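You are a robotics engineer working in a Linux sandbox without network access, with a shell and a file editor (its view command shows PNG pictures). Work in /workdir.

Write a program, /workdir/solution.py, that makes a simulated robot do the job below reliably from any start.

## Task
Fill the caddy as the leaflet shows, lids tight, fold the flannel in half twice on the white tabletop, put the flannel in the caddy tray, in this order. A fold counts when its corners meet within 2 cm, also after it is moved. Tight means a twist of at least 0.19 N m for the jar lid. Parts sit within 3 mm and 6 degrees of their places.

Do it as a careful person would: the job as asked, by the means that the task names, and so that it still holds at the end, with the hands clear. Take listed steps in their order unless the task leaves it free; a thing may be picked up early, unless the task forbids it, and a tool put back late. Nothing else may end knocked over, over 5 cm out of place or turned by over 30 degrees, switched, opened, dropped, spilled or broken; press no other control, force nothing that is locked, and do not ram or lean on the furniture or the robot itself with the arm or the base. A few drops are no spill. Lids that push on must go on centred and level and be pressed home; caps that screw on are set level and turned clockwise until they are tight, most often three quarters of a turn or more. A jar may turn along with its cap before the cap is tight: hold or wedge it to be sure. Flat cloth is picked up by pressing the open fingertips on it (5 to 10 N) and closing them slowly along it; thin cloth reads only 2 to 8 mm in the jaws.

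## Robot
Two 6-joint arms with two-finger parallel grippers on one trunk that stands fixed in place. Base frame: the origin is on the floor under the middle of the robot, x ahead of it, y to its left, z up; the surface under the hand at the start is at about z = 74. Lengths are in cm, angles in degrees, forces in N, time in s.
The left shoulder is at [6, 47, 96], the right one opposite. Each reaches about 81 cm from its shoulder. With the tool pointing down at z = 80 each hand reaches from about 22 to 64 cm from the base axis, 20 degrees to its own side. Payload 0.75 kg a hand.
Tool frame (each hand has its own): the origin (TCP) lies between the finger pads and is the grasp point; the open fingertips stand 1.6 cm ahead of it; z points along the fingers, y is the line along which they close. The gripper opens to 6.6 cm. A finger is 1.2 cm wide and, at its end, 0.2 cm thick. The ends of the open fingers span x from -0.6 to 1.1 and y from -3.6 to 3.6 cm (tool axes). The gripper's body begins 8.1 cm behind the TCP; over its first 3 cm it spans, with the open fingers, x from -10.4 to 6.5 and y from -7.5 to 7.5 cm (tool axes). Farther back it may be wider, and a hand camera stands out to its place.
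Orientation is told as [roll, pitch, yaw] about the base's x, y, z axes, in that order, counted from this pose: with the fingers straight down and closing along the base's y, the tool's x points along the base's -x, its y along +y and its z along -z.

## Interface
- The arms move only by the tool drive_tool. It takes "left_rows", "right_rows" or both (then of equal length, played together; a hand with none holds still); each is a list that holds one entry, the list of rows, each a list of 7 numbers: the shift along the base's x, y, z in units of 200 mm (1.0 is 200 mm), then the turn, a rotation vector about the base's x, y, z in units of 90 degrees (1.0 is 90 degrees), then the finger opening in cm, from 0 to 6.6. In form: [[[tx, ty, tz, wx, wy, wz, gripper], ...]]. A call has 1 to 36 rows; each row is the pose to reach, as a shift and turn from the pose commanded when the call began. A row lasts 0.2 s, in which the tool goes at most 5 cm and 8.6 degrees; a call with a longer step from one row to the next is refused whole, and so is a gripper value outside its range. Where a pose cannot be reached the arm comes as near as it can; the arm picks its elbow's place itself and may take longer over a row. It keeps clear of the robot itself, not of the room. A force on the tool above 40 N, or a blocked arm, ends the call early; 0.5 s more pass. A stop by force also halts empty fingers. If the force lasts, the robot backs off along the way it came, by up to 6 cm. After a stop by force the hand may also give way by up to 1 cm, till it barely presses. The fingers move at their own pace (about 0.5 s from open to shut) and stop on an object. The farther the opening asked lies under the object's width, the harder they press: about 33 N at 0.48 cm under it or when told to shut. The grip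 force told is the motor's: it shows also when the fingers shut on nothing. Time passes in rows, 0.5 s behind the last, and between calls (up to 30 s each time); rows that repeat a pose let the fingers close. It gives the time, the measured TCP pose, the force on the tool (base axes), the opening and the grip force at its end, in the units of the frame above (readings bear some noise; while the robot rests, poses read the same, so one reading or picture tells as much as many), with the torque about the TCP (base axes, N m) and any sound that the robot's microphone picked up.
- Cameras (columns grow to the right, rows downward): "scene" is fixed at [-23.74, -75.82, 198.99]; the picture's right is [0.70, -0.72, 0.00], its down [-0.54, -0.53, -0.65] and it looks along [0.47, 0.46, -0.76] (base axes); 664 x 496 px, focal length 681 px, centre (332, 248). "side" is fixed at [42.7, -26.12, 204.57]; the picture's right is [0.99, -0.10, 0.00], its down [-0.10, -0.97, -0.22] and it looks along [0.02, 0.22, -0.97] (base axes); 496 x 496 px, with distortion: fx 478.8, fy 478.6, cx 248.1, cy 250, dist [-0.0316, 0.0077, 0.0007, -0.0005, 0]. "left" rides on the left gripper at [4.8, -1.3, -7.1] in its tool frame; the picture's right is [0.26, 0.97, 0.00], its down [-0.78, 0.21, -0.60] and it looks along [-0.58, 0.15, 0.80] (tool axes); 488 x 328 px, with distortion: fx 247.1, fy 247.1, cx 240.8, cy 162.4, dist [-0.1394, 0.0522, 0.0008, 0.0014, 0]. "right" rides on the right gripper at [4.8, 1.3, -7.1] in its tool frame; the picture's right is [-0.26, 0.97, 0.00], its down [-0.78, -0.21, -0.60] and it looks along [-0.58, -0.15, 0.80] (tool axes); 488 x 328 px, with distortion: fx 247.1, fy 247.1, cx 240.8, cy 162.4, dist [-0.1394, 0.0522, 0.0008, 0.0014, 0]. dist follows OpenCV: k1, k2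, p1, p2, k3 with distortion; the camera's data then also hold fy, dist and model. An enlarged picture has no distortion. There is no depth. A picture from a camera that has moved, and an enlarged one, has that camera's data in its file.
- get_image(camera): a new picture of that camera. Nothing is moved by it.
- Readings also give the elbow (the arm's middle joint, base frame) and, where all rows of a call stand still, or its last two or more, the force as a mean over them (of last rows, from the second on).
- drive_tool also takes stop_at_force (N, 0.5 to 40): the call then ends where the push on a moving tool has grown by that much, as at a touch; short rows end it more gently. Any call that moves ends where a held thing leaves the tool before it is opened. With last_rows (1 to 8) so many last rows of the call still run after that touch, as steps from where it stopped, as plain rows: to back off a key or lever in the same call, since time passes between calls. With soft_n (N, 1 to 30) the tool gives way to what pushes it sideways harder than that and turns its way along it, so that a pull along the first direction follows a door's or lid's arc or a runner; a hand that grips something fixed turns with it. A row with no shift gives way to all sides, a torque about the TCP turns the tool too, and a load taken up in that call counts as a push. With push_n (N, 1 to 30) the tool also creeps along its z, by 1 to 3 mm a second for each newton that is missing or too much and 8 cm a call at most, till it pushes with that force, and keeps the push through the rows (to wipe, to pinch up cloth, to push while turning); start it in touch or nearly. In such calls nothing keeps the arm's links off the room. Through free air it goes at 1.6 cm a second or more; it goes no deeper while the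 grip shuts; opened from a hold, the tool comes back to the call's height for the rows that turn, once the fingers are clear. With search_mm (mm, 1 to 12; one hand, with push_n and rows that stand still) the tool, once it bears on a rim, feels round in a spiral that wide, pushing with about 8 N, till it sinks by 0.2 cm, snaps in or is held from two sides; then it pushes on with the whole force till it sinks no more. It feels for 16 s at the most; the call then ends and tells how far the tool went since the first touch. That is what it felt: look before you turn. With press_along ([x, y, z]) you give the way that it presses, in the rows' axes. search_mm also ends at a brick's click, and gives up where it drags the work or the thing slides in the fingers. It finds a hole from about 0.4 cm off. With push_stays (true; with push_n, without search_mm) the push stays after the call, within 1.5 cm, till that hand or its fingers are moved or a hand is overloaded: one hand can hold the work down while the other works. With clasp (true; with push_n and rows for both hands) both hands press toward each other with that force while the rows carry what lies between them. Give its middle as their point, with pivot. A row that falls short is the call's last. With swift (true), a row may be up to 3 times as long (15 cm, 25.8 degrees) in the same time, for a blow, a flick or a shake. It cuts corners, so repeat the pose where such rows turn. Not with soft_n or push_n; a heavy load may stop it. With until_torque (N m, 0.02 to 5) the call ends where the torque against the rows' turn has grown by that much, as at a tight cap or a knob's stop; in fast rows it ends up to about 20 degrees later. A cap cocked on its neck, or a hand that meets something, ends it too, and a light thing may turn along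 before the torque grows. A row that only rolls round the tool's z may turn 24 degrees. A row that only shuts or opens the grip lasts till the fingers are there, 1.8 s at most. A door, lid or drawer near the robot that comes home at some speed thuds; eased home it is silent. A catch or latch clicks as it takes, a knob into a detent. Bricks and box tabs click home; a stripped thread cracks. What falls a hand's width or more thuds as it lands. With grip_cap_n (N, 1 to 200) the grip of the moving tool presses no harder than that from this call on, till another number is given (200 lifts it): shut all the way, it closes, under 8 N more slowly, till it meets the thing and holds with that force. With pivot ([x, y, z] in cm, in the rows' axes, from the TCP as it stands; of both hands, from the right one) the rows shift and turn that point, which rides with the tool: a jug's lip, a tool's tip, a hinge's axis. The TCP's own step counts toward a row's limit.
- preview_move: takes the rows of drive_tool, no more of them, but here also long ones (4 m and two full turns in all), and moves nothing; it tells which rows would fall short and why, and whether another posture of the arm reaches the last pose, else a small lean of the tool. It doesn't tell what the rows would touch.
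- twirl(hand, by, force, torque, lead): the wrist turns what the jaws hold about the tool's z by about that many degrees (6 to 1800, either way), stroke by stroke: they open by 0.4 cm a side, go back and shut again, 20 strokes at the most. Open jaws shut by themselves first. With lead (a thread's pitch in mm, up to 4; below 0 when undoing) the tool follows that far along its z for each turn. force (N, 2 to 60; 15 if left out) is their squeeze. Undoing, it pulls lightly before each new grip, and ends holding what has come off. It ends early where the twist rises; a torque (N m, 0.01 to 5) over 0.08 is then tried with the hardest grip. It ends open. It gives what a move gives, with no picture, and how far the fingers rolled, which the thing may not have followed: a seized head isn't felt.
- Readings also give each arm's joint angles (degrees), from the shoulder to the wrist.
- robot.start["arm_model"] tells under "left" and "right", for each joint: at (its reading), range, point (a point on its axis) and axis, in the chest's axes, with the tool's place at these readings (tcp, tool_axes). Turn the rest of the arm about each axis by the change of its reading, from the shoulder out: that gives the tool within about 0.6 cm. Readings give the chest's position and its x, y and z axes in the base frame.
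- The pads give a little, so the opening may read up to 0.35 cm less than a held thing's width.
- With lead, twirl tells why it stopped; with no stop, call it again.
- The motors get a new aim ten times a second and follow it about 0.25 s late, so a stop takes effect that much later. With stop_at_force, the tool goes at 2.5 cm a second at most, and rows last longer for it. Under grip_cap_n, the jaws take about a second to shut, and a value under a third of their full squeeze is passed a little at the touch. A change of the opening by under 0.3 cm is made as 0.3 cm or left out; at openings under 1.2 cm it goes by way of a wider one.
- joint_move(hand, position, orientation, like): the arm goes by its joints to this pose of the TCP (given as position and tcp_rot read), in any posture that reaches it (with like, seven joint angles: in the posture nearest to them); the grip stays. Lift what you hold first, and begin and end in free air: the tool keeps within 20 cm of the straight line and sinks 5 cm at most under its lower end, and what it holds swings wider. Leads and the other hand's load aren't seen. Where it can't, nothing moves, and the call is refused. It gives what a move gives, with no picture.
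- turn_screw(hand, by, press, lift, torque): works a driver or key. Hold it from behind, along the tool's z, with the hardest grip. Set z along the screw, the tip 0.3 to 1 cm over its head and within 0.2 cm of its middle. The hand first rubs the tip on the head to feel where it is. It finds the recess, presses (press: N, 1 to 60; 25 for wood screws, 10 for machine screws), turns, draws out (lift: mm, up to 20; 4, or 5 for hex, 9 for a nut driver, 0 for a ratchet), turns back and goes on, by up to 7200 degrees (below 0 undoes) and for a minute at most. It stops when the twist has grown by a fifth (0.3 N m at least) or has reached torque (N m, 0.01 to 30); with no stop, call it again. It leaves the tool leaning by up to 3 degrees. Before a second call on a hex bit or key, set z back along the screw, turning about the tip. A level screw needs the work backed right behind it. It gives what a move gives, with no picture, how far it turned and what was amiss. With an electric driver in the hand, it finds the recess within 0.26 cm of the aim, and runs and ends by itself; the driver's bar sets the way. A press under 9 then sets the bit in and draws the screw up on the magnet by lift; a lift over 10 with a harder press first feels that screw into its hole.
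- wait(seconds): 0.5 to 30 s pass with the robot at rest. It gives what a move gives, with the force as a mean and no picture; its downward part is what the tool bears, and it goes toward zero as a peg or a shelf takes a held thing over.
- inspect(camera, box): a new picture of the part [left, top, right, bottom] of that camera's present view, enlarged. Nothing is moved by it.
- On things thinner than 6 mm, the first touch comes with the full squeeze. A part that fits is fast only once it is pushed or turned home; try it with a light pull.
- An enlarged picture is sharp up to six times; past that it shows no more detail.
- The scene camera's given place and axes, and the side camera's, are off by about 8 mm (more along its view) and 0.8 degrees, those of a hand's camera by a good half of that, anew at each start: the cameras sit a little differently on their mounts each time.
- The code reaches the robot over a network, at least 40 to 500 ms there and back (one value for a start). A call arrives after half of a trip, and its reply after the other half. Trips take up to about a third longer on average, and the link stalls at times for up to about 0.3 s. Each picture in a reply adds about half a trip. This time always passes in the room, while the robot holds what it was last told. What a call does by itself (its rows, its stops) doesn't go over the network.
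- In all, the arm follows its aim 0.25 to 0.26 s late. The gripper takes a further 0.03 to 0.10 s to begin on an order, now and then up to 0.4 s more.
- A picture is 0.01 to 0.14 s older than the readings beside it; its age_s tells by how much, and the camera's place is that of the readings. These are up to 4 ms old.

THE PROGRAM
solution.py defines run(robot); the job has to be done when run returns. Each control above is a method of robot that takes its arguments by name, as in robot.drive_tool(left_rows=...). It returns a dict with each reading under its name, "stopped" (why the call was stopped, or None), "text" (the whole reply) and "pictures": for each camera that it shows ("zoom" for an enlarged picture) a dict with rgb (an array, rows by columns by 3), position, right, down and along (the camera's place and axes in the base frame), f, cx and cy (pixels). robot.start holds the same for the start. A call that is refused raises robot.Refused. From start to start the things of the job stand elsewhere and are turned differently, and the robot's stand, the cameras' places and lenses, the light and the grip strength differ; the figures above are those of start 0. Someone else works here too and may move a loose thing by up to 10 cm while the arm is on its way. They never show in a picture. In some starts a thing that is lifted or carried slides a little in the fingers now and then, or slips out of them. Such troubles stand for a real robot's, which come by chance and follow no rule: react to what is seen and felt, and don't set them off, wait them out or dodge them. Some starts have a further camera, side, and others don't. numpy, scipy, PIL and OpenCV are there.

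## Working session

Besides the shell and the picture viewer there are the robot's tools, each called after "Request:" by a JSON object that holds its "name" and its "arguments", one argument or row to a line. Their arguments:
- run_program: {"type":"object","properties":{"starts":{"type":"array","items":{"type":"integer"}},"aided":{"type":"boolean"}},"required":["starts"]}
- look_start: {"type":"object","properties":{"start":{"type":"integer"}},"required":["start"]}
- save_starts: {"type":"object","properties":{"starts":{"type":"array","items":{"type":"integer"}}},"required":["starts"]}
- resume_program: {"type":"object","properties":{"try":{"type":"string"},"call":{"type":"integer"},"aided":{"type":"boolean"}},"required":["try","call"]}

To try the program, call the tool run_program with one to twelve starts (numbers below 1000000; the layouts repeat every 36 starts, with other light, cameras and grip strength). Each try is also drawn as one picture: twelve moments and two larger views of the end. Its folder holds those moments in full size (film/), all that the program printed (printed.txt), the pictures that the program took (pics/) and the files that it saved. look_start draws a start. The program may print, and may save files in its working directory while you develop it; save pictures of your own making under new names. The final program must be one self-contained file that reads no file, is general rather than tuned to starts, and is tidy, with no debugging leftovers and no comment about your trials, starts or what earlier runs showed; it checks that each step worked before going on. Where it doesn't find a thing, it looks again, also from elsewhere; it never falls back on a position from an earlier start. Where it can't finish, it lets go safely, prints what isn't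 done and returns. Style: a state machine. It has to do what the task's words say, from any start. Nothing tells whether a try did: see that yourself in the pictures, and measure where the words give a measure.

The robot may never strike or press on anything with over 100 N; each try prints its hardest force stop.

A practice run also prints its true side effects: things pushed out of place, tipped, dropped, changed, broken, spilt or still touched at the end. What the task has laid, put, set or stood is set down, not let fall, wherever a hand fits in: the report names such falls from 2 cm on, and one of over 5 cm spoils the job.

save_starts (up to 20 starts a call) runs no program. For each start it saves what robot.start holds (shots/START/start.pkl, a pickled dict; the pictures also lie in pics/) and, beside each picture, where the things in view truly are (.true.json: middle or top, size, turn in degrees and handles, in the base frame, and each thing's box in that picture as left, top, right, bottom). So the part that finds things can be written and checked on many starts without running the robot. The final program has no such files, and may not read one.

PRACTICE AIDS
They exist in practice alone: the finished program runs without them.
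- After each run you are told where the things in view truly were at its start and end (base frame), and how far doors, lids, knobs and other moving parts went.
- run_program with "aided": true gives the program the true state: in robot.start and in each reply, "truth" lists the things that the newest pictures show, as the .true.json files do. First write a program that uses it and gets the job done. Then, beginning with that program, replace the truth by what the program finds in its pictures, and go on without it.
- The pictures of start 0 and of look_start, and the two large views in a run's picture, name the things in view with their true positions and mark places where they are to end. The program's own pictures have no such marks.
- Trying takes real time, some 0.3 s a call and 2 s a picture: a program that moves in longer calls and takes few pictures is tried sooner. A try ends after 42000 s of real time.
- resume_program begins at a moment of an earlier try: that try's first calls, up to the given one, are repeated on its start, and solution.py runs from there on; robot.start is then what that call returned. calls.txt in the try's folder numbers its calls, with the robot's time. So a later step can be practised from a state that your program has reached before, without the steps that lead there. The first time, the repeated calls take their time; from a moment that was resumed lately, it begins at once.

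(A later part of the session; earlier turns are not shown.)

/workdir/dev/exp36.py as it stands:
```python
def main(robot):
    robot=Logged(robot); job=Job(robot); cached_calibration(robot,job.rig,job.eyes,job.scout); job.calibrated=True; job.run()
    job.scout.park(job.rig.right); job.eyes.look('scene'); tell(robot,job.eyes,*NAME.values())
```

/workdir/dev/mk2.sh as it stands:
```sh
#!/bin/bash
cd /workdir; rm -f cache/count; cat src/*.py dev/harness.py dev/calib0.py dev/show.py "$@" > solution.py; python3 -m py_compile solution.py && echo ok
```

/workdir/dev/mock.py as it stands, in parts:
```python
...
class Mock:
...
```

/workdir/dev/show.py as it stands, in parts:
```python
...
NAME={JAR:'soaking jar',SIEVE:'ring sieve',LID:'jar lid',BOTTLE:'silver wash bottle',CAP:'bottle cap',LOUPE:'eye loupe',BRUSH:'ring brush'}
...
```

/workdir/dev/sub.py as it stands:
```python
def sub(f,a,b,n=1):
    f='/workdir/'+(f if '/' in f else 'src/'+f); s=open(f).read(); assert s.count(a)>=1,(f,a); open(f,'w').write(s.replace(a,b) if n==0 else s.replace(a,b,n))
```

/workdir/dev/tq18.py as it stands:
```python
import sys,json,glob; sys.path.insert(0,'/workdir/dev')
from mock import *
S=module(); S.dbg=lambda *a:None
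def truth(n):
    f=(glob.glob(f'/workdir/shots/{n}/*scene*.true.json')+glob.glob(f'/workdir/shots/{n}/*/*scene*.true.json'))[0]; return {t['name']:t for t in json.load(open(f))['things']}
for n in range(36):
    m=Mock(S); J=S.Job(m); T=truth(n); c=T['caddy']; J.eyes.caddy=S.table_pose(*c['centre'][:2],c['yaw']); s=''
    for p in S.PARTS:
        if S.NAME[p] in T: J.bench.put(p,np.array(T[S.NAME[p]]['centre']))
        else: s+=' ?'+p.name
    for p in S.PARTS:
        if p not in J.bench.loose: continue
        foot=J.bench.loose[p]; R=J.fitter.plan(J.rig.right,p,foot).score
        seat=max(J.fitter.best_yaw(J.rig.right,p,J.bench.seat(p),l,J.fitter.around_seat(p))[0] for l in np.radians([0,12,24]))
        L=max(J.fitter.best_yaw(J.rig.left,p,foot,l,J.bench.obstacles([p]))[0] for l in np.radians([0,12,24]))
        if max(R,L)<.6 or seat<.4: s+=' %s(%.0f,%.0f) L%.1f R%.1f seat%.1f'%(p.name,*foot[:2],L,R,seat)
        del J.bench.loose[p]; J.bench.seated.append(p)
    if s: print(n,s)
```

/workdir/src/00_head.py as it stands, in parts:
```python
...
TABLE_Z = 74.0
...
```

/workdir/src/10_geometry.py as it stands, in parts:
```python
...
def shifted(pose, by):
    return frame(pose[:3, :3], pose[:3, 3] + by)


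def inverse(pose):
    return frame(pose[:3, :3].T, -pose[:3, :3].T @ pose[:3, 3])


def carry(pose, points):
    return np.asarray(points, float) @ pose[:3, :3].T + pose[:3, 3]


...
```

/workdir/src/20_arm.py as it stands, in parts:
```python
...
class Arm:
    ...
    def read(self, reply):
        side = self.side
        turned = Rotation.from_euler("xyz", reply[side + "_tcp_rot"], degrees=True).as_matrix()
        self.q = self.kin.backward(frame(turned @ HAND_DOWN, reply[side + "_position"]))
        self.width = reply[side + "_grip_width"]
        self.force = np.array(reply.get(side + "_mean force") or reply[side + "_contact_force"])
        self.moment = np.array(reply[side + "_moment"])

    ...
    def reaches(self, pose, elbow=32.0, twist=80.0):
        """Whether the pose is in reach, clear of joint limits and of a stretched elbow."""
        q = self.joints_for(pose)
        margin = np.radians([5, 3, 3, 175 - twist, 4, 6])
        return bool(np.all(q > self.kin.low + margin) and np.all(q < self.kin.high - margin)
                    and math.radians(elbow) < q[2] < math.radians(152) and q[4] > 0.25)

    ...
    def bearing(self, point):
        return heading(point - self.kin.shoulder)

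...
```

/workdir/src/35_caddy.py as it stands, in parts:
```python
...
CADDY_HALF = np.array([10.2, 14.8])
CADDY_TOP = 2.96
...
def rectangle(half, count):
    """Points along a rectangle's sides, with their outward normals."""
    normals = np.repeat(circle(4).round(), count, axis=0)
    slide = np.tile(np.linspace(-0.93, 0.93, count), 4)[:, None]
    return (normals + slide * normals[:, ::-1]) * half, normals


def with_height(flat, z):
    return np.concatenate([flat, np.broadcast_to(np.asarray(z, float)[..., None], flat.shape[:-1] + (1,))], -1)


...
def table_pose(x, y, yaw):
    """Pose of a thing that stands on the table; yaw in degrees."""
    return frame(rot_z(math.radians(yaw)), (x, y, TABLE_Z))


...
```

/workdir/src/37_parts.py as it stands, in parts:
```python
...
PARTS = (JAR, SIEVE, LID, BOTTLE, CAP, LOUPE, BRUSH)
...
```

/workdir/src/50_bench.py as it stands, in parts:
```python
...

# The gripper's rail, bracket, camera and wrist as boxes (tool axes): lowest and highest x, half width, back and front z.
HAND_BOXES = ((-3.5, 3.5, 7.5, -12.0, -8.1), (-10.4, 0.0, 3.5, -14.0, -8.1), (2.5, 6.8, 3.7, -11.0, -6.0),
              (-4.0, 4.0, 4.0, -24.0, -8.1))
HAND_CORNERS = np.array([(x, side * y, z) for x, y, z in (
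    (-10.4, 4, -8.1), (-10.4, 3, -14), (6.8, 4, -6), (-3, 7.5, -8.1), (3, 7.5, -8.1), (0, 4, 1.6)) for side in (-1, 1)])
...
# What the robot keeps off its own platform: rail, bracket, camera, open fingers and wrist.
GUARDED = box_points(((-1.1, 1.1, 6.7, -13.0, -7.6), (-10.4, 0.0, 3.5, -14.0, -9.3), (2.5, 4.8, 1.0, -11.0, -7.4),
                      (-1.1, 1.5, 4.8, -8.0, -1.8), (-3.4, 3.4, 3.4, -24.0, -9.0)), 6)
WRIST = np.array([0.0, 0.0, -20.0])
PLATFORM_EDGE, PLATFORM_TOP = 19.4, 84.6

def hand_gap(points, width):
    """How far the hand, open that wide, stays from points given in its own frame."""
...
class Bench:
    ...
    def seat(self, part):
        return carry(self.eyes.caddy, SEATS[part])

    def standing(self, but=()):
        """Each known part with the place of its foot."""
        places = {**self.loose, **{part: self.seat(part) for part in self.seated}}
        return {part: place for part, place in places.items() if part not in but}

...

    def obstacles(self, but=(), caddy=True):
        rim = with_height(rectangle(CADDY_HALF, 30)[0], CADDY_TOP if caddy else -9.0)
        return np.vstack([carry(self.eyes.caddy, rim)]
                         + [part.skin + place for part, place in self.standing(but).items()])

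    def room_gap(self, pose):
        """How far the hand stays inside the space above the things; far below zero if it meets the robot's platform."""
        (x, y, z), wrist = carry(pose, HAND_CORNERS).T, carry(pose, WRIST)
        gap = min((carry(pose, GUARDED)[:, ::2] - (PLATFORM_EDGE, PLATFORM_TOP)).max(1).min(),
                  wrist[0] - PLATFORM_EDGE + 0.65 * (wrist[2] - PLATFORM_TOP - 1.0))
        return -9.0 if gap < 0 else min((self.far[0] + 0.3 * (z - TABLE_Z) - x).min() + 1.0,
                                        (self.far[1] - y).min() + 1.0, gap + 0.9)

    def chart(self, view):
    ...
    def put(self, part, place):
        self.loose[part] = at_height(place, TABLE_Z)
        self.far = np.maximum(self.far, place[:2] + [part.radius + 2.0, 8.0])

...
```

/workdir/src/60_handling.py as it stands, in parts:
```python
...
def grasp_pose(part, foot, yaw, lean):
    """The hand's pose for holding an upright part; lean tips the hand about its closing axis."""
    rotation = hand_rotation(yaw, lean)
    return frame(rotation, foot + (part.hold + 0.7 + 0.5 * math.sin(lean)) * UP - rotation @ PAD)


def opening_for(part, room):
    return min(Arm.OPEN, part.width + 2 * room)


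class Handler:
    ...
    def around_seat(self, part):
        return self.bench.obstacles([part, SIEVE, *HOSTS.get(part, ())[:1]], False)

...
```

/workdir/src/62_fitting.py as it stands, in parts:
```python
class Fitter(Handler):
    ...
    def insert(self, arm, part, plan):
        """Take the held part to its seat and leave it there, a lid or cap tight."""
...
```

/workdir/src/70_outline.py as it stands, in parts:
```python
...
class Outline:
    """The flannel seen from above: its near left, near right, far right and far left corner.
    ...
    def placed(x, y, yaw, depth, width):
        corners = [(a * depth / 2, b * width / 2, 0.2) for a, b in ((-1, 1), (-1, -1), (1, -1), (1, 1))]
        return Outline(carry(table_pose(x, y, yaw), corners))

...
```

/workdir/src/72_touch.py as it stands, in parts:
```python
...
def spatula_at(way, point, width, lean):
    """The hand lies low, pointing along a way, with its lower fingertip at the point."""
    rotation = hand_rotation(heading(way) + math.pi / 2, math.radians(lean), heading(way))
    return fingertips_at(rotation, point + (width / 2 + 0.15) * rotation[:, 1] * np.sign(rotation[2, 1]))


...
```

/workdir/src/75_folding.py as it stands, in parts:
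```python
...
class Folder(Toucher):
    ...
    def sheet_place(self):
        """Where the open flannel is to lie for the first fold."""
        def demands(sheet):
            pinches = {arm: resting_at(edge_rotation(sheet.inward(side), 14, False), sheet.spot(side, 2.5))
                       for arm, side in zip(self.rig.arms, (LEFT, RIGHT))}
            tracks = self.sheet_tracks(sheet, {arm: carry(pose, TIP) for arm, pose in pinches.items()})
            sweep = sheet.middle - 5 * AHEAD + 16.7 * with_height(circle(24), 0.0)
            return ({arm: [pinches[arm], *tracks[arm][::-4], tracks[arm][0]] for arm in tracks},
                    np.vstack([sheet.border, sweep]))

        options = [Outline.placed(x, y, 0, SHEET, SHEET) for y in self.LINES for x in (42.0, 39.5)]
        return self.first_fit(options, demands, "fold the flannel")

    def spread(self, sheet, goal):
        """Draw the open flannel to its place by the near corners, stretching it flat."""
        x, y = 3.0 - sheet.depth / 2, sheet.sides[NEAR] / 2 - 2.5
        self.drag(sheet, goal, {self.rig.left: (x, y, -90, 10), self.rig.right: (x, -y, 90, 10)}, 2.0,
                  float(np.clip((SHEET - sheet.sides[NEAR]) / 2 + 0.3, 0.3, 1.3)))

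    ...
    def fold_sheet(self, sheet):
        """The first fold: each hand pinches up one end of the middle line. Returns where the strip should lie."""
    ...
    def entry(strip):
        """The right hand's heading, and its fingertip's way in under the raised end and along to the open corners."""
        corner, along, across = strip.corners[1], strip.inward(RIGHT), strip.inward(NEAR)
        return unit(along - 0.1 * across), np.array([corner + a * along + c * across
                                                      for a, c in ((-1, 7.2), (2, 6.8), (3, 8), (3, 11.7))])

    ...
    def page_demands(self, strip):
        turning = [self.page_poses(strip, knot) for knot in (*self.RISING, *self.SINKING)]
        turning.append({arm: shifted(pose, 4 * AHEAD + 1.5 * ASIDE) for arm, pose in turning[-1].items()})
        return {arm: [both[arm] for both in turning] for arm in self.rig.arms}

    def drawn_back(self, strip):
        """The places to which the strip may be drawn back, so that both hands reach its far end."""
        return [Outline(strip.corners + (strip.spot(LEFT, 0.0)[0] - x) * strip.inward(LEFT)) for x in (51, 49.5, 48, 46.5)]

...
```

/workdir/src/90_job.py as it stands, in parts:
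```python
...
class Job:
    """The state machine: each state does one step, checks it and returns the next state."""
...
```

```bash
cd /workdir && cat > dev/tq19.py <<'E'
exec(open('/workdir/dev/tq18.py').read().split('for n in range(36)')[0])
import math
for n in (9,13,19,33):
    m=Mock(S); J=S.Job(m); T=truth(n); c=T['caddy']; J.eyes.caddy=S.table_pose(*c['centre'][:2],c['yaw'])
    for p in S.PARTS: J.bench.put(p,np.array(T[S.NAME[p]]['centre']))
    J.bench.loose={}; J.bench.seated=list(S.PARTS[:5]); p=S.LOUPE; foot=J.bench.seat(p); arm=J.rig.right; print(n,foot.round(1),J.bench.far,'table',T['white tabletop'].get('size'),T['white tabletop']['top'] if 'top' in T['white tabletop'] else '')
    for lean in (0,12,24):
        s=''
        for t in range(-150,151,30):
            pose=S.grasp_pose(p,foot,arm.bearing(foot)+math.radians(t),math.radians(lean))
            if arm.reaches(pose,28) and arm.reaches(S.shifted(pose,11*S.UP),15): s+=' %d:%.1f/%.1f'%(t,S.hand_gap(S.carry(S.inverse(pose),J.fitter.around_seat(p)),S.opening_for(p,.8)),J.bench.room_gap(pose))
        print('  ',lean,s)
for x in (32,33,34,35,36,37):
    pose=S.spatula_at(np.array([1,0,0.]),np.array([x,5,74]),6.6,54); G=S.carry(pose,S.GUARDED); g=(G[:,::2]-(19.4,84.6)).max(1); w=S.carry(pose,S.WRIST); print(x,g.min().round(1),S.GUARDED[g.argmin()],(w[0]-19.4+.65*(w[2]-85.6)).round(1))
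E
python3 dev/tq19.py
```

```text
9 [ 57.1 -28.   74.8] [58. 62.] table [113.0, 66.0] [56.2, 7.5, 74.0]
   0  -150:3.3/-2.0 -120:3.3/-1.9 -90:2.3/-2.1 -60:-0.4/-4.5 -30:-0.9/-4.9 0:1.2/-5.1 30:1.2/-3.7 60:1.2/-1.9 90:1.2/-2.1 120:-0.7/-2.4 150:-0.8/-2.0
   12  -150:3.4/-3.3 -120:3.5/-2.4 -90:2.2/-1.2 -60:0.5/-2.3 -30:-1.1/-2.2 0:-0.0/-2.5 30:-0.1/-1.7 60:-0.1/-1.4 90:0.2/-2.9 120:-1.2/-3.8 150:-0.0/-3.7
   24  -90:2.0/-0.7 -60:1.0/0.1 -30:-1.0/0.7 0:-1.3/0.2 30:-1.1/-0.1 60:-1.2/-1.0 90:-1.0/-3.8
13 [ 56.8 -17.4  74.8] [58. 62.] table [113.0, 66.0] [56.2, 7.5, 74.0]
   0 
   12  -60:1.5/-2.3 -30:-0.5/-1.4 0:-1.3/-2.3 30:0.1/-0.7 60:-0.2/-1.4
   24  -60:1.5/0.3 -30:0.3/1.5 0:-1.6/0.3 30:-0.6/-0.1 60:-1.2/-1.8
19 [ 56.6 -23.5  74.8] [58.  62.6] table [113.0, 66.0] [56.2, 7.5, 74.0]
   0  -150:3.3/-1.4 -120:3.3/-1.2 -90:2.2/-1.6 -60:-0.5/-4.3 -30:-1.0/-4.2 0:1.2/-4.6 30:1.2/-2.7 60:1.2/-1.2 90:1.2/-1.6 120:-0.8/-2.0 150:-0.7/-1.2
   12  -120:3.5/-1.6 -90:2.2/-0.6 -60:0.5/-2.0 -30:-1.1/-1.5 0:-0.0/-2.1 30:-0.1/-0.9 60:-0.1/-0.9 90:0.3/-2.5 120:-1.2/-3.5
   24  -90:1.9/-0.1 -60:1.0/0.5 -30:-1.0/1.4 0:-1.3/0.6 30:-1.1/0.2 60:-1.2/-0.9 90:-1.0/-3.5
33 [ 60.7 -28.2  74.8] [58.8 62.4] table [113.0, 66.0] [56.2, 7.5, 74.0]
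   0  -150:3.3/-4.9 -120:3.3/-4.7 -90:2.5/-4.9 -60:-0.2/-7.3 -30:-1.0/-7.8 0:0.9/-7.9 30:1.2/-6.6 60:1.2/-4.7 90:1.2/-4.9 120:-0.8/-5.2 150:-0.7/-4.9
   12  -90:2.5/-4.1 -60:0.8/-5.1 -30:-1.0/-5.1 0:-0.3/-5.3 30:-0.1/-4.6 60:-0.2/-4.2 90:0.2/-5.7
   24  -90:2.2/-3.5 -60:1.2/-2.7 -30:-0.7/-2.2 0:-1.6/-2.5 30:-1.1/-2.8 60:-1.2/-3.8 90:-0.8/-6.5
32 -1.1 [ -1.1   6.7 -13. ] -0.3
33 -0.1 [ -1.1   6.7 -13. ] 0.7
34 0.9 [ -1.1   6.7 -13. ] 1.7
35 1.0 [ -3.4   3.4 -18. ] 2.7
36 1.0 [ -3.4   3.4 -18. ] 3.7
37 1.8 [ -3.4   3.4 -18. ] 4.7
```

```bash
cd /workdir && python3 - <<'E'
import sys; sys.path.insert(0,'dev')
from sub import sub
sub('50_bench.py','(-1.1, 1.1, 6.7, -13.0, -7.6)','(-1.1, 1.1, 6.7, -12.2, -7.6)')
sub('50_bench.py','WRIST = np.array([0.0, 0.0, -20.0])\n','')
sub('50_bench.py','''        (x, y, z), wrist = carry(pose, HAND_CORNERS).T, carry(pose, WRIST)
        gap = min((carry(pose, GUARDED)[:, ::2] - (PLATFORM_EDGE, PLATFORM_TOP)).max(1).min(),
                  wrist[0] - PLATFORM_EDGE + 0.65 * (wrist[2] - PLATFORM_TOP - 1.0))
        return -9.0 if gap < 0 else min((self.far[0] + 0.3 * (z - TABLE_Z) - x).min() + 1.0,
                                        (self.far[1] - y).min() + 1.0, gap + 0.9)
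''','''        x, y, z = carry(pose, HAND_CORNERS).T
        gap = (carry(pose, GUARDED)[:, ::2] - (PLATFORM_EDGE, PLATFORM_TOP)).max(1).min()
        far = self.far[0] if self.eyes.caddy is None else max(self.far[0], self.caddy_rim()[:, 0].max() + 1.0)
        return -9.0 if gap < 0 else min((far + 0.3 * (z - TABLE_Z) - x).min() + 1.0, (self.far[1] - y).min() + 1.0,
                                        gap + 0.9)
''')
sub('50_bench.py','''        rim = with_height(rectangle(CADDY_HALF, 30)[0], CADDY_TOP if caddy else -9.0)
        return np.vstack([carry(self.eyes.caddy, rim)]
                         + [part.skin + place for part, place in self.standing(but).items()])
''','''        return np.vstack([self.caddy_rim() if caddy else np.zeros((0, 3))]
                         + [part.skin + place for part, place in self.standing(but).items()])
''')
sub('50_bench.py','''    def obstacles(self''','''    def caddy_rim(self):
        return carry(self.eyes.caddy, CADDY_RIM)

    def obstacles(self''')
sub('50_bench.py','''
# The gripper's rail''','''CADDY_RIM = with_height(rectangle(CADDY_HALF, 30)[0], CADDY_TOP)

# The gripper's rail''')
E
dev/mk2.sh dev/exp36.py; python3 dev/tq18.py; python3 dev/tq17.py | grep -- '!!\|-9\.' | cut -c1-150; python3 - <<'E'
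import cv2,glob,numpy as np
ims=[cv2.imread((glob.glob(f'/workdir/shots/{n}/*scene*.png')+glob.glob(f'/workdir/shots/{n}/*/*scene*.png'))[0])[20:400,60:620] for n in (33,9,26,19)]
cv2.imwrite('/workdir/view/m.png',np.vstack([np.hstack(ims[:2]),np.hstack(ims[2:])]))
E
```

```text
ok
25  bottle(24,36) L0.6 R-9.0 seat1.7
 0 !! there is no room to fold the flannel again [[(0,0),(0,0)]] body/obst/room [2.6 1.4 2.6]
 1 !! there is no room to fold the flannel again [[(0,0),(0,0)]] body/obst/room [2.6 1.4 2.6]
 2 !! there is no room to fold the flannel again [[(0,0),(0,0)]] body/obst/room [ 2.6  0.8 -9. ]
 3 !! there is no room to fold the flannel again [[(0,0),(0,0)]] body/obst/room [2.7 1.3 2.6]
 4 !! there is no room to fold the flannel again [[(0,0),(0,0)]] body/obst/room [2.6 1.5 2.6]
 5 !! there is no room to fold the flannel again [[(0,0),(0,0,0.65)]] body/obst/room [2.6 1.4 2.6]
 6 !! there is no room to fold the flannel again [[(0,0),(0,0,0.65)]] body/obst/room [2.7 1.  2.6]
 7 !! there is no room to fold the flannel again [[(0,0),(0,0)]] body/obst/room [ 2.6  1.2 -9. ]
 8 !! there is no room to fold the flannel again [[(0,0),(0,0)]] body/obst/room [2.6 1.8 2.6]
 9 !! there is no room to fold the flannel again [[(0,0),(0,0)]] body/obst/room [2.6 1.4 2.6]
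10 !! there is no room to fold the flannel again [[(0,0),(0,0)]] body/obst/room [2.6 1.6 2.6]
11 !! there is no room to fold the flannel again [[(0,0),(0,0)]] body/obst/room [2.6 1.5 2.6]
12 !! there is no room to fold the flannel again [[(0,0),(0,0)]] body/obst/room [2.6 1.5 2.6]
13 !! there is no room to fold the flannel again [[(0,0),(0,0)]] body/obst/room [ 2.6  0.9 -9. ]
14 !! there is no room to fold the flannel again [[(0,0),(0,0,0.65)]] body/obst/room [ 2.7  1.2 -9. ]
15 !! there is no room to fold the flannel again [[(0,0),(0,0)]] body/obst/room [2.6 1.2 2.6]
16 !! there is no room to fold the flannel again [[(0,0),(0,0)]] body/obst/room [2.6 1.4 2.6]
17 !! there is no room to fold the flannel again [[(0,0),(0,0)]] body/obst/room [2.6 1.5 2.6]
18 !! there is no room to fold the flannel again [[(0,0),(0,0)]] body/obst/room [2.6 1.5 2.6]
19 !! there is no room to fold the flannel again [[(0,0),(0,0)]] body/obst/room [2.6 1.5 2.6]
20 !! there is no room to fold the flannel again [[(0,0),(0,0)]] body/obst/room [2.5 1.2 2.6]
21 !! there is no room to fold the flannel again [[(0,0),(0,0)]] body/obst/room [2.6 1.2 2.6]
22 !! there is no room to fold the flannel again [[(0,0),(0,0)]] body/obst/room [ 2.5  1.4 -9. ]
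23 !! there is no room to fold the flannel again [[(0,0),(0,0,0.65)]] body/obst/room [2.6 1.6 2.6]
24 !! there is no room to fold the flannel again [[(0,0),(-90,0,0.65)]] body/obst/room [ 2.2  1.3 -9. ]
25 !! there is no room to fold the flannel again [[(0,0),(0,0)]] body/obst/room [2.6 1.3 2.6]
26 !! there is no room to fold the flannel again [[(0,0),(0,0)]] body/obst/room [2.7 1.4 2.6]
27 !! there is no room to fold the flannel again [[(0,0),(0,0,0.65)]] body/obst/room [2.6 1.6 2.6]
28 !! there is no room to fold the flannel again [[(0,0),(0,0,0.65)]] body/obst/room [2.6 1.  2.6]
29 !! there is no room to fold the flannel again [[(0,0),(50,0)]] body/obst/room [2.6 1.3 2.6]
30 !! there is no room to fold the flannel again [[(0,0),(0,0,0.65)]] body/obst/room [2.6 1.3 2.6]
31 !! there is no room to fold the flannel again [[(0,0),(0,0)]] body/obst/room [2.6 1.4 2.6]
32 !! there is no room to fold the flannel again [[(0,0),(0,0)]] body/obst/room [2.6 0.7 2.6]
33 !! there is no room to fold the flannel again [[(0,0),(0,0)]] body/obst/room [2.6 1.6 2.6]
34 !! there is no room to fold the flannel again [[(0,0),(50,0)]] body/obst/room [2.6 1.3 2.6]
35 !! there is no room to fold the flannel again [[(0,0),(50,0,0.65)]] body/obst/room [2.6 1.2 2.6]
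```

View /workdir/view/m.png

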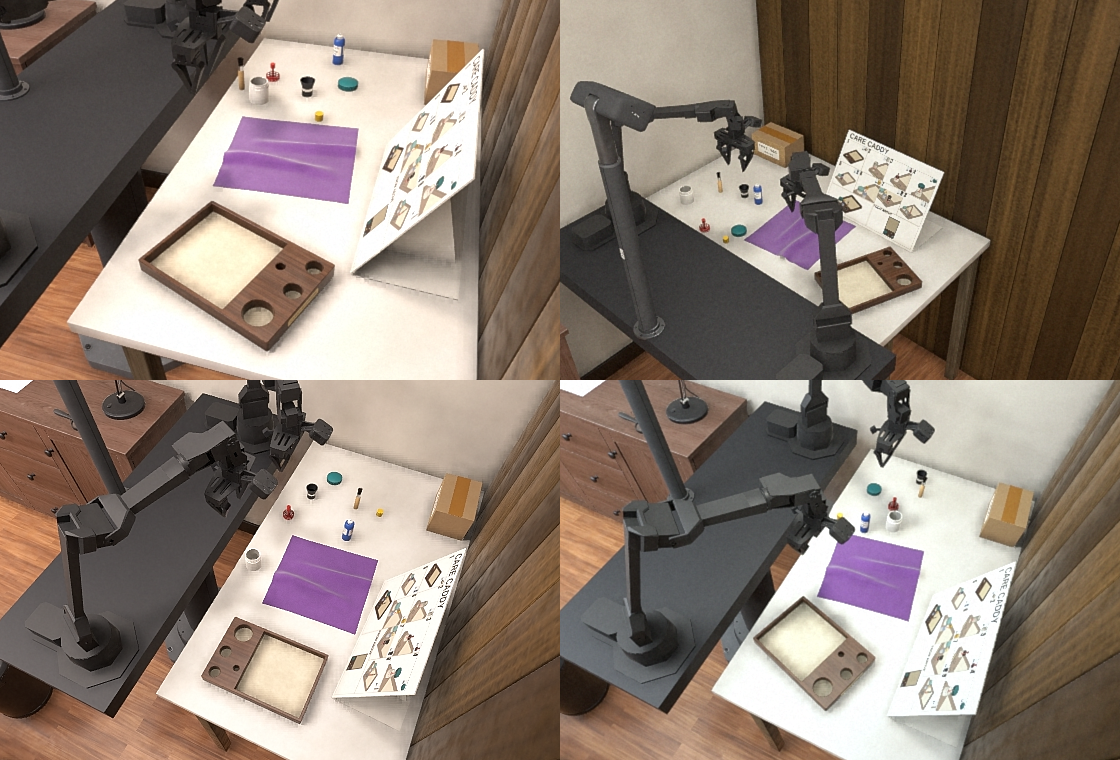

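```bash
cd /workdir && cat > dev/tq20.py <<'E'
exec(open('/workdir/dev/tq18.py').read().split('for n in range(36)')[0])
import traceback
def gap(pose):
    g=(S.carry(pose,S.GUARDED)[:,::2]-(S.PLATFORM_EDGE,S.PLATFORM_TOP)).max(1); return g.min().round(1),S.GUARDED[g.argmin()].round(1).tolist()
m=Mock(S); J=S.Job(m); F=J.folder; strip=S.Outline.placed(48.8,5,-90,14.85,29.7); way,points=F.entry(strip)
for p in points: print(p.round(1),gap(S.spatula_at(way,p,6.6,54)))
print([min(gap(p)[0] for p in ps) for ps in F.page_demands(F.drawn_back(strip)[-1]).values()])
for n in (2,7,13,14,22,24):
    m=Mock(S); J=S.Job(m); T=truth(n); c=T['caddy']; J.eyes.caddy=S.table_pose(*c['centre'][:2],c['yaw']); J.bench.seated=list(S.PARTS); F=J.folder
    F.check_layers=lambda *a:None; F.look_down=lambda arm,o,*a:o; drv=m.drive_tool; worst=[(9,)]
    def d(**kw):
        r=drv(**kw)
        for s,P in m.P.items(): worst[0]=min(worst[0],(*gap(P),s,P[:3,3].round(1).tolist(),[f.name for f in traceback.extract_stack()[1:4]]))
        return r
    m.drive_tool=d
    C=np.array(T['flannel']['own_corners']); C[:,2]=74.1; a=F.sheet_place(); F.spread(S.Outline(C),a); st=F.fold_sheet(a); print(n,a.middle[:2],worst[0])
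E
python3 dev/tq20.py
```

```text
[32.9  5.2 74.2] (np.float64(-0.1), [-3.4, 3.4, -15.0])
[35.9  5.6 74.2] (np.float64(1.2), [-3.4, 3.4, -18.0])
[36.9  4.4 74.2] (np.float64(1.5), [-3.4, 3.4, -18.0])
[36.9  0.7 74.2] (np.float64(1.5), [-3.4, 3.4, -18.0])
[np.float64(1.0), np.float64(1.2)]
2 [39.5  5. ] (np.float64(-0.8), [-1.1, -6.7, -7.6], 'left', [25.3, 17.9, 76.1], ['fold_sheet', 'lay', 'play'])
7 [39.5  4. ] (np.float64(-0.8), [-0.7, -6.7, -7.6], 'left', [25.3, 16.8, 76.3], ['fold_sheet', 'lay', 'play'])
13 [39.5  1. ] (np.float64(-0.8), [-0.2, -6.7, -7.6], 'left', [25.3, 13.8, 76.4], ['fold_sheet', 'lay', 'play'])
14 [39.5 13. ] (np.float64(-0.8), [1.1, -6.7, -7.6], 'left', [25.3, 25.9, 76.1], ['fold_sheet', 'lay', 'play'])
22 [39.5  4. ] (np.float64(-0.8), [-0.7, -6.7, -7.6], 'left', [25.3, 16.8, 76.2], ['fold_sheet', 'lay', 'play'])
24 [39.5 14. ] (np.float64(-0.8), [1.1, -6.7, -7.6], 'left', [25.3, 26.9, 76.0], ['fold_sheet', 'lay', 'play'])
```

```bash
cd /workdir && python3 - <<'E'
import sys; sys.path.insert(0,'dev')
from sub import sub
sub('50_bench.py','(-3.4, 3.4, 3.4, -24.0, -9.0)','(-3.0, 3.0, 3.0, -24.0, -9.0)')
sub('75_folding.py','for x in (42.0, 39.5)','for x in (42.0, 40.4)')
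E
dev/mk2.sh dev/exp36.py; python3 dev/tq17.py > /tmp/q.txt; grep -c -- '!!' /tmp/q.txt; grep -- '!!\|-9\.' /tmp/q.txt | head -5 | cut -c1-150; awk '{printf "%s:%s ", $1, $3}' /tmp/q.txt
```

```text
ok
36
 0 !! there is no room to fold the flannel again [[(0,0),(0,0)]] body/obst/room [2.6 1.4 1. ]
 1 !! there is no room to fold the flannel again [[(0,0),(0,0)]] body/obst/room [2.6 1.4 2.6]
 2 !! there is no room to fold the flannel again [[(0,0),(0,0)]] body/obst/room [2.6 0.8 1. ]
 3 !! there is no room to fold the flannel again [[(0,0),(0,0)]] body/obst/room [2.7 1.3 2.6]
 4 !! there is no room to fold the flannel again [[(0,0),(0,0)]] body/obst/room [2.6 1.5 2.6]
0:there 1:there 2:there 3:there 4:there 5:there 6:there 7:there 8:there 9:there 10:there 11:there 12:there 13:there 14:there 15:there 16:there 17:there 18:there 19:there 20:there 21:there 22:there 23:there REACH:[47.7 REACH:[48.3 REACH:[48.2 REACH:[48.2 24:there 25:there 26:there 27:there 28:there 29:there 30:there 31:there 32:there 33:there 34:there 35:there 
```

```bash
cd /workdir && python3 dev/tq20.py | head -2; grep -B1 -A1 REACH /tmp/q.txt | cut -c1-120 | head -7;  python3 - <<'E'
exec(open('/workdir/dev/tq18.py').read().split('for n in range(36)')[0])
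m=Mock(S); J=S.Job(m); F=J.folder; strip=S.Outline.placed(48.8,5,-90,14.85,29.7); way,points=F.entry(strip)
p=S.spatula_at(way,points[0],6.6,54)
for k,b in enumerate(np.split(S.GUARDED,5)):
    G=S.carry(p,b); g=(G[:,::2]-(19.4,84.6)).max(1); print(k,g.min().round(2),b[g.argmin()],G[g.argmin()].round(1))
E
```

```text
[32.9  5.2 74.2] (np.float64(-0.1), [-10.4, 3.5, -14.0])
[35.9  5.6 74.2] (np.float64(1.5), [-3.0, 3.0, -18.0])
23 !! there is no room to fold the flannel again [[(0,0),(0,0,0.65)]] body/obst/room [2.6 1.6 2.6]
REACH right [47.7  0.7 92.2] [ 48.  54.  31.   2.  78. -43.]
REACH right [48.3  0.7 92.1] [ 48.  55.  29.   2.  79. -43.]
REACH right [48.2  0.8 92.8] [ 48.  53.  33.   2.  76. -43.]
REACH right [48.2  0.8 89.6] [ 48.  55.  34.   2.  74. -44.]
24 !! there is no room to fold the flannel again [[(0,0),(-90,0,0.65)]] body/obst/room [2.2 1.4 1. ]
0 0.43 [ -1.1   6.7 -12.2] [19.8  5.  79.7]
1 -0.07 [-10.4   3.5 -14. ] [19.3 14.3 83.3]
2 5.09 [  2.5   1.  -11. ] [24.5  1.9 83.6]
3 4.92 [-1.1  4.8 -8. ] [24.3  5.5 78.8]
4 0.15 [ -3.   3. -15.] [19.6  6.9 84.3]
```

```bash
cd /workdir && python3 - <<'E'
import sys; sys.path.insert(0,'dev')
from sub import sub
sub('50_bench.py','(-10.4, 0.0, 3.5, -14.0, -9.3)','(-10.4, 0.0, 3.5, -13.0, -9.3)')
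E
dev/mk2.sh dev/exp36.py; python3 dev/tq17.py > /tmp/q.txt; grep -c -- '!!' /tmp/q.txt; grep -- '!!\|-9\.' /tmp/q.txt | head -5 | cut -c1-150; awk '/^ ?[0-9]/{printf "%s:%s ", $1, $3}' /tmp/q.txt; grep -c REACH /tmp/q.txt; grep -n "REACH" dev/mock.py | cut -c1-220
```

```text
ok
0
0:0.0 1:0.0 2:5.0 3:4.0 4:0.0 5:5.0 6:4.0 7:3.0 8:2.0 9:0.0 10:1.0 11:0.0 12:4.0 13:1.0 14:8.0 15:0.0 16:0.0 17:0.0 18:0.0 19:2.0 20:0.0 21:3.0 22:4.0 23:2.0 24:8.0 25:0.0 26:0.0 27:0.0 28:3.0 29:2.0 30:1.0 31:2.0 32:4.0 33:0.0 34:3.0 35:3.0 4
29:                if np.any(q<a.kin.low) or np.any(q>a.kin.high) or q[2]<math.radians(34): print('REACH',a.side,P[:3,3].round(1),np.degrees(q).round())
```

Request:
{"name": "run_program", "arguments": {
  "starts": [3613,3605,3614,3602,3617,3633,3624,3628],
  "aided": true
}}

```text
start 3613: the program ran to its end; ended at 838 s after 516 calls; force stops 0; side effects: none; picture: runs/127_start3613/film.png
truly, at the start (base frame, cm): caddy middle [45.5, -25.8, 75.5], turned 95.0 degrees; soaking jar middle [28.3, 6.7, 76.8], turned 172.0 degrees; ring sieve middle [31.4, 43.4, 76.3], turned -8.0 degrees; silver wash bottle middle [33.2, 36.8, 78.5], turned 70.0 degrees; eye loupe middle [44.3, 30.1, 76.2], turned -42.0 degrees; ring brush middle [30.8, 31.2, 78.5], turned -62.0 degrees; jar lid middle [32.1, 51.1, 74.7], turned -140.0 degrees; bottle cap middle [47.9, 37.6, 75.0], turned -164.0 degrees; flannel middle [50.6, 4.7, 74.2], its own corners [[34.6, 17.9, 74.1], [37.1, -10.8, 74.3], [65.8, -8.6, 75.6], [64.3, 20.2, 74.1]], 96% lying open; white tabletop top [56.2, 7.5, 74.0], turned -90.0 degrees; caddy tray top [40.9, -26.1, 74.8], turned 95.0 degrees
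truly, at the end (base frame, cm): caddy middle [45.4, -25.8, 75.5], turned 94.0 degrees; soaking jar middle [55.8, -31.4, 77.6], turned 56.0 degrees; ring sieve middle [55.7, -31.3, 77.5], turned 146.0 degrees; silver wash bottle middle [57.2, -24.0, 79.3], turned -19.0 degrees; eye loupe middle [56.8, -17.5, 77.0], turned 136.0 degrees; ring brush middle [52.1, -21.3, 79.3], turned -153.0 degrees; jar lid middle [55.8, -31.4, 80.0], turned -116.0 degrees; bottle cap middle [57.2, -24.0, 83.4], turned 152.0 degrees; flannel middle [40.5, -27.2, 75.5], its own corners [[34.1, -35.6, 74.9], [34.5, -34.3, 75.8], [35.2, -34.5, 75.3], [34.3, -34.6, 75.1]], 25% lying open; white tabletop top [56.2, 7.5, 74.0], turned -90.0 degrees; caddy tray top [40.8, -26.2, 74.8], turned 94.0 degrees
done

start 3605: the program ran to its end; ended at 793 s after 499 calls; force stops 0; side effects: none; picture: runs/127_start3605/film.png
truly, at the start (base frame, cm): caddy middle [42.6, -23.0, 75.5], turned -103.0 degrees; soaking jar middle [37.6, 34.5, 76.8], turned 132.0 degrees; ring sieve middle [23.0, 14.5, 76.3], turned -157.0 degrees; silver wash bottle middle [47.4, 30.4, 78.5], turned -160.0 degrees; eye loupe middle [32.1, 26.0, 76.2], turned 107.0 degrees; ring brush middle [21.6, 41.1, 78.5], turned -73.0 degrees; jar lid middle [52.7, 47.9, 74.7], turned 97.0 degrees; bottle cap middle [38.5, 45.5, 75.0], turned -8.0 degrees; flannel middle [43.2, 9.5, 74.2], its own corners [[26.9, 22.2, 74.1], [29.9, -6.2, 74.3], [59.5, -3.3, 74.1], [56.6, 25.2, 74.1]], 96% lying open; white tabletop top [51.2, 12.5, 74.0], turned -90.0 degrees; caddy tray top [47.0, -24.0, 74.8], turned -103.0 degrees; leaflet middle [71.5, -2.9, 87.3], turned -89.0 degrees
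truly, at the end (base frame, cm): caddy middle [42.5, -23.0, 75.5], turned -103.0 degrees; soaking jar middle [34.2, -14.5, 77.6], turned -65.0 degrees; ring sieve middle [34.3, -14.4, 77.5], turned -11.0 degrees; silver wash bottle middle [30.6, -20.9, 79.3], turned 137.0 degrees; eye loupe middle [29.1, -27.4, 77.0], turned 52.0 degrees; ring brush middle [21.6, 41.1, 78.5], turned -73.0 degrees; jar lid middle [34.2, -14.5, 80.0], turned 138.0 degrees; bottle cap middle [30.6, -20.9, 83.4], turned -65.0 degrees; flannel middle [43.2, 9.5, 74.2], its own corners [[26.9, 22.2, 74.1], [29.9, -6.2, 74.3], [59.5, -3.3, 74.1], [56.6, 25.2, 74.1]], 96% lying open; white tabletop top [51.2, 12.5, 74.0], turned -90.0 degrees; caddy tray top [47.0, -24.0, 74.8], turned -103.0 degrees; supply carton middle [75.5, 52.0, 79.0], turned -87.0 degrees
hand_over: the jar is not where it was
hand_over: a hand is out of reach
hand_over: a hand is out of reach
hand_over: a hand is out of reach
hand_over: no way to hand the brush over
not done: seat the brush, fold the flannel once, fold it again, put it in the tray

start 3614: the program ran to its end; ended at 1068 s after 532 calls; force stops 0; side effects: none; picture: runs/127_start3614/film.png
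truly, at the start (base frame, cm): caddy middle [39.5, -23.8, 75.5], turned 174.0 degrees; soaking jar middle [23.0, 31.6, 76.8], turned 161.0 degrees; ring sieve middle [39.6, 33.9, 76.3], turned -44.0 degrees; silver wash bottle middle [34.7, 41.0, 78.5], turned -141.0 degrees; eye loupe middle [46.8, 48.8, 76.2], turned -111.0 degrees; ring brush middle [41.1, 44.5, 78.5], turned -77.0 degrees; jar lid middle [26.5, 46.4, 74.7], turned 137.0 degrees; bottle cap middle [22.4, 11.1, 75.0], turned -45.0 degrees; flannel middle [41.9, 11.6, 74.2], its own corners [[25.8, 24.5, 74.1], [28.5, -3.8, 74.3], [58.0, -1.4, 74.1], [55.5, 27.1, 74.1]], 97% lying open; white tabletop top [51.2, 12.5, 74.0], turned -90.0 degrees; caddy tray top [39.0, -28.4, 74.8], turned 174.0 degrees; leaflet middle [71.5, 4.2, 87.3], turned -88.0 degrees
truly, at the end (base frame, cm): caddy middle [39.5, -23.8, 75.5], turned 174.0 degrees; soaking jar middle [46.8, -14.5, 77.6], turned 25.0 degrees; ring sieve middle [46.8, -14.4, 77.5], turned -156.0 degrees; silver wash bottle middle [39.8, -11.8, 79.3], turned -160.0 degrees; eye loupe middle [33.3, -11.1, 77.0], turned -123.0 degrees; ring brush middle [36.2, -16.4, 79.3], turned -135.0 degrees; jar lid middle [46.8, -14.5, 80.0], turned 28.0 degrees; bottle cap middle [39.8, -11.8, 83.4], turned -118.0 degrees; flannel middle [39.0, -28.0, 75.2], its own corners [[44.8, -34.7, 74.9], [45.0, -35.9, 75.8], [45.3, -35.8, 75.5], [45.6, -35.4, 74.9]], 26% lying open; white tabletop top [51.2, 12.5, 74.0], turned -90.0 degrees; caddy tray top [39.0, -28.4, 74.8], turned 174.0 degrees
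done

start 3602: the program ran to its end; ended at 294 s after 189 calls; force stops 0; side effects: none; picture: runs/127_start3602/film.png
truly, at the start (base frame, cm): caddy middle [49.0, -27.3, 75.5], turned -7.0 degrees; soaking jar middle [29.2, 21.6, 76.8], turned -34.0 degrees; ring sieve middle [51.7, 45.2, 76.3], turned 97.0 degrees; silver wash bottle middle [38.8, 37.7, 78.5], turned 160.0 degrees; eye loupe middle [31.7, 42.3, 76.2], turned -136.0 degrees; ring brush middle [40.4, 31.8, 78.5], turned -93.0 degrees; jar lid middle [54.3, 36.7, 74.7], turned -100.0 degrees; bottle cap middle [44.9, 23.0, 75.0], turned 52.0 degrees; flannel middle [45.9, 6.4, 74.2], its own corners [[29.5, 19.3, 74.4], [32.6, -9.2, 74.2], [62.1, -6.4, 74.1], [59.3, 22.1, 74.1]], 97% lying open; white tabletop top [56.2, 7.5, 74.0], turned -90.0 degrees; caddy tray top [49.6, -22.8, 74.8], turned -7.0 degrees
truly, at the end (base frame, cm): caddy middle [49.0, -27.3, 75.5], turned -7.0 degrees; soaking jar middle [25.8, 1.2, 77.4], turned -55.0 degrees; ring sieve middle [51.7, 45.2, 76.3], turned 97.0 degrees; silver wash bottle middle [38.8, 37.7, 78.5], turned 160.0 degrees; eye loupe middle [31.7, 42.3, 76.2], turned -136.0 degrees; ring brush middle [40.4, 31.8, 78.5], turned -93.0 degrees; jar lid middle [54.3, 36.7, 74.7], turned -100.0 degrees; bottle cap middle [44.1, 24.0, 75.0], turned 29.0 degrees; flannel middle [39.3, 2.2, 74.4], its own corners [[25.5, -1.6, 75.6], [30.3, -7.3, 74.3], [59.3, -2.1, 74.1], [38.5, 18.8, 74.1]], 62% lying open; white tabletop top [56.2, 7.5, 74.0], turned -90.0 degrees; caddy tray top [49.6, -22.8, 74.8], turned -7.0 degrees; supply carton middle [80.5, 47.0, 79.0], turned -87.0 degrees
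seat: the jar is not where it was
survey: not found: jar
seat: the jar is not where it was
survey: not found: jar
not done: seat the jar, seat the sieve, seat the lid, seat the bottle, seat the cap, seat the loupe, seat the brush, fold the flannel once, fold it again, put it in the tray

start 3617: the program ran to its end; ended at 941 s after 566 calls; force stops 0; side effects: none; picture: runs/127_start3617/film.png
truly, at the start (base frame, cm): caddy middle [46.0, -31.0, 75.5], turned -77.0 degrees; soaking jar middle [61.1, 40.4, 76.8], turned 134.0 degrees; ring sieve middle [56.3, 22.7, 76.3], turned 109.0 degrees; silver wash bottle middle [36.4, 49.0, 78.5], turned 91.0 degrees; eye loupe middle [43.2, 35.5, 76.2], turned -102.0 degrees; ring brush middle [37.1, 38.1, 78.5], turned -125.0 degrees; jar lid middle [30.2, 21.7, 74.7], turned 19.0 degrees; bottle cap middle [31.8, 35.5, 75.0], turned -167.0 degrees; flannel middle [50.7, 4.0, 74.2], its own corners [[34.2, 16.3, 74.1], [37.8, -12.0, 74.3], [67.4, -8.5, 74.4], [63.7, 20.0, 74.1]], 97% lying open; white tabletop top [56.2, 7.5, 74.0], turned -90.0 degrees; caddy tray top [50.4, -30.0, 74.8], turned -77.0 degrees; leaflet middle [76.9, -2.3, 87.3], turned -93.0 degrees
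truly, at the end (base frame, cm): caddy middle [45.9, -31.0, 75.5], turned -77.0 degrees; soaking jar middle [34.7, -27.1, 77.6], turned 26.0 degrees; ring sieve middle [34.7, -27.1, 77.5], turned -59.0 degrees; silver wash bottle middle [34.4, -34.5, 79.3], turned 9.0 degrees; eye loupe middle [35.9, -41.0, 77.0], turned -160.0 degrees; ring brush middle [40.0, -36.6, 79.3], turned -101.0 degrees; jar lid middle [34.7, -27.1, 80.0], turned 31.0 degrees; bottle cap middle [34.4, -34.5, 83.4], turned 36.0 degrees; flannel middle [49.9, -30.1, 75.2], its own corners [[44.4, -38.5, 74.9], [45.4, -38.1, 75.7], [45.9, -38.4, 75.2], [44.6, -39.0, 75.0]], 27% lying open; white tabletop top [56.2, 7.5, 74.0], turned -90.0 degrees; caddy tray top [50.4, -30.0, 74.8], turned -77.0 degrees
done

start 3633: the program ran to its end; ended at 1027 s after 609 calls; force stops 0; side effects: none; picture: runs/127_start3633/film.png
truly, at the start (base frame, cm): caddy middle [46.9, -31.1, 75.5], turned 70.0 degrees; soaking jar middle [32.6, 27.9, 76.8], turned -9.0 degrees; ring sieve middle [32.9, 40.0, 76.3], turned 20.0 degrees; silver wash bottle middle [48.6, 54.3, 78.5], turned 135.0 degrees; eye loupe middle [44.2, 34.2, 76.2], turned -122.0 degrees; ring brush middle [26.3, 32.2, 78.5], turned -59.0 degrees; jar lid middle [54.0, 41.6, 74.7], turned 42.0 degrees; bottle cap middle [50.0, 23.3, 75.0], turned -127.0 degrees; flannel middle [47.0, 6.3, 74.2], its own corners [[30.8, 19.1, 74.1], [33.6, -9.3, 74.3], [63.2, -6.6, 74.1], [60.5, 21.9, 74.1]], 97% lying open; white tabletop top [56.2, 7.5, 74.0], turned -90.0 degrees; caddy tray top [42.6, -29.5, 74.8], turned 70.0 degrees
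truly, at the end (base frame, cm): caddy middle [46.9, -31.1, 75.5], turned 70.0 degrees; soaking jar middle [54.1, -40.4, 77.6], turned 21.0 degrees; ring sieve middle [54.2, -40.4, 77.5], turned -77.0 degrees; silver wash bottle middle [58.4, -34.5, 79.3], turned 55.0 degrees; eye loupe middle [60.8, -28.2, 77.0], turned 38.0 degrees; ring brush middle [54.9, -29.7, 79.3], turned -179.0 degrees; jar lid middle [54.1, -40.4, 80.0], turned 141.0 degrees; bottle cap middle [58.4, -34.5, 83.4], turned 178.0 degrees; flannel middle [42.8, -30.0, 75.3], its own corners [[34.5, -34.5, 74.9], [33.8, -33.3, 76.5], [34.4, -35.4, 75.4], [33.9, -34.2, 75.1]], 27% lying open; white tabletop top [56.2, 7.5, 74.0], turned -90.0 degrees; caddy tray top [42.6, -29.5, 74.8], turned 70.0 degrees
done

start 3624: the program ran to its end; ended at 960 s after 573 calls; force stops 0; side effects: none; picture: runs/127_start3624/film.png
truly, at the start (base frame, cm): caddy middle [41.0, -18.3, 75.5], turned -94.0 degrees; soaking jar middle [53.4, 39.1, 76.8], turned 55.0 degrees; ring sieve middle [40.0, 40.4, 76.3], turned -135.0 degrees; silver wash bottle middle [34.7, 30.1, 78.5], turned 76.0 degrees; eye loupe middle [27.0, 28.4, 76.2], turned -163.0 degrees; ring brush middle [44.6, 45.9, 78.5], turned -76.0 degrees; jar lid middle [24.5, 47.9, 74.7], turned -68.0 degrees; bottle cap middle [24.0, 10.5, 75.0], turned 90.0 degrees; flannel middle [43.2, 9.5, 74.2], its own corners [[26.9, 22.2, 74.1], [29.9, -6.2, 74.3], [59.5, -3.3, 74.1], [56.6, 25.2, 74.1]], 96% lying open; white tabletop top [51.2, 12.5, 74.0], turned -90.0 degrees; caddy tray top [45.6, -18.6, 74.8], turned -94.0 degrees; leaflet middle [72.6, -6.8, 87.3], turned -92.0 degrees
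truly, at the end (base frame, cm): caddy middle [41.0, -18.2, 75.5], turned -94.0 degrees; soaking jar middle [31.4, -11.1, 77.6], turned -11.0 degrees; ring sieve middle [31.4, -11.2, 77.5], turned 84.0 degrees; silver wash bottle middle [28.9, -18.1, 79.3], turned 25.0 degrees; eye loupe middle [28.4, -24.8, 77.0], turned 150.0 degrees; ring brush middle [33.6, -21.7, 79.3], turned -92.0 degrees; jar lid middle [31.4, -11.1, 80.0], turned 90.0 degrees; bottle cap middle [28.9, -18.1, 83.4], turned 8.0 degrees; flannel middle [44.9, -18.7, 75.2], its own corners [[37.0, -24.4, 74.9], [37.8, -25.2, 75.7], [38.1, -25.3, 75.3], [36.9, -24.8, 75.1]], 26% lying open; white tabletop top [51.2, 12.5, 74.0], turned -90.0 degrees; caddy tray top [45.5, -18.6, 74.8], turned -94.0 degrees
hand_over: a hand is out of reach
done

start 3628: the program ran to its end; ended at 1114 s after 544 calls; force stops 0; side effects: none; picture: runs/127_start3628/film.png
truly, at the start (base frame, cm): caddy middle [46.0, -28.0, 75.5], turned -111.0 degrees; soaking jar middle [43.9, 39.5, 76.8], turned 95.0 degrees; ring sieve middle [40.6, 51.8, 76.3], turned -97.0 degrees; silver wash bottle middle [42.0, 24.0, 78.5], turned -130.0 degrees; eye loupe middle [28.2, 22.4, 76.2], turned -179.0 degrees; ring brush middle [44.7, 29.5, 78.5], turned -63.0 degrees; jar lid middle [33.4, 38.3, 74.7], turned -66.0 degrees; bottle cap middle [29.0, 14.8, 75.0], turned -98.0 degrees; flannel middle [46.7, 4.6, 74.2], its own corners [[30.2, 17.1, 74.1], [33.7, -11.3, 74.3], [63.2, -8.0, 74.1], [59.8, 20.5, 74.1]], 97% lying open; white tabletop top [56.2, 7.5, 74.0], turned -90.0 degrees; caddy tray top [50.3, -29.7, 74.8], turned -111.0 degrees
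truly, at the end (base frame, cm): caddy middle [46.0, -28.0, 75.5], turned -111.0 degrees; soaking jar middle [38.9, -18.5, 77.6], turned -154.0 degrees; ring sieve middle [39.0, -18.4, 77.5], turned -4.0 degrees; silver wash bottle middle [34.5, -24.4, 79.3], turned 118.0 degrees; eye loupe middle [32.0, -30.6, 77.0], turned 127.0 degrees; ring brush middle [38.0, -29.2, 79.3], turned -65.0 degrees; jar lid middle [38.9, -18.5, 80.0], turned -83.0 degrees; bottle cap middle [34.5, -24.4, 83.4], turned -126.0 degrees; flannel middle [49.3, -29.1, 75.2], its own corners [[40.4, -33.1, 74.9], [40.8, -33.4, 75.6], [41.0, -33.8, 75.3], [40.1, -33.4, 75.0]], 27% lying open; white tabletop top [56.2, 7.5, 74.0], turned -90.0 degrees; caddy tray top [50.2, -29.7, 74.8], turned -111.0 degrees
stow: the fingertip does not slide on the table
done
```

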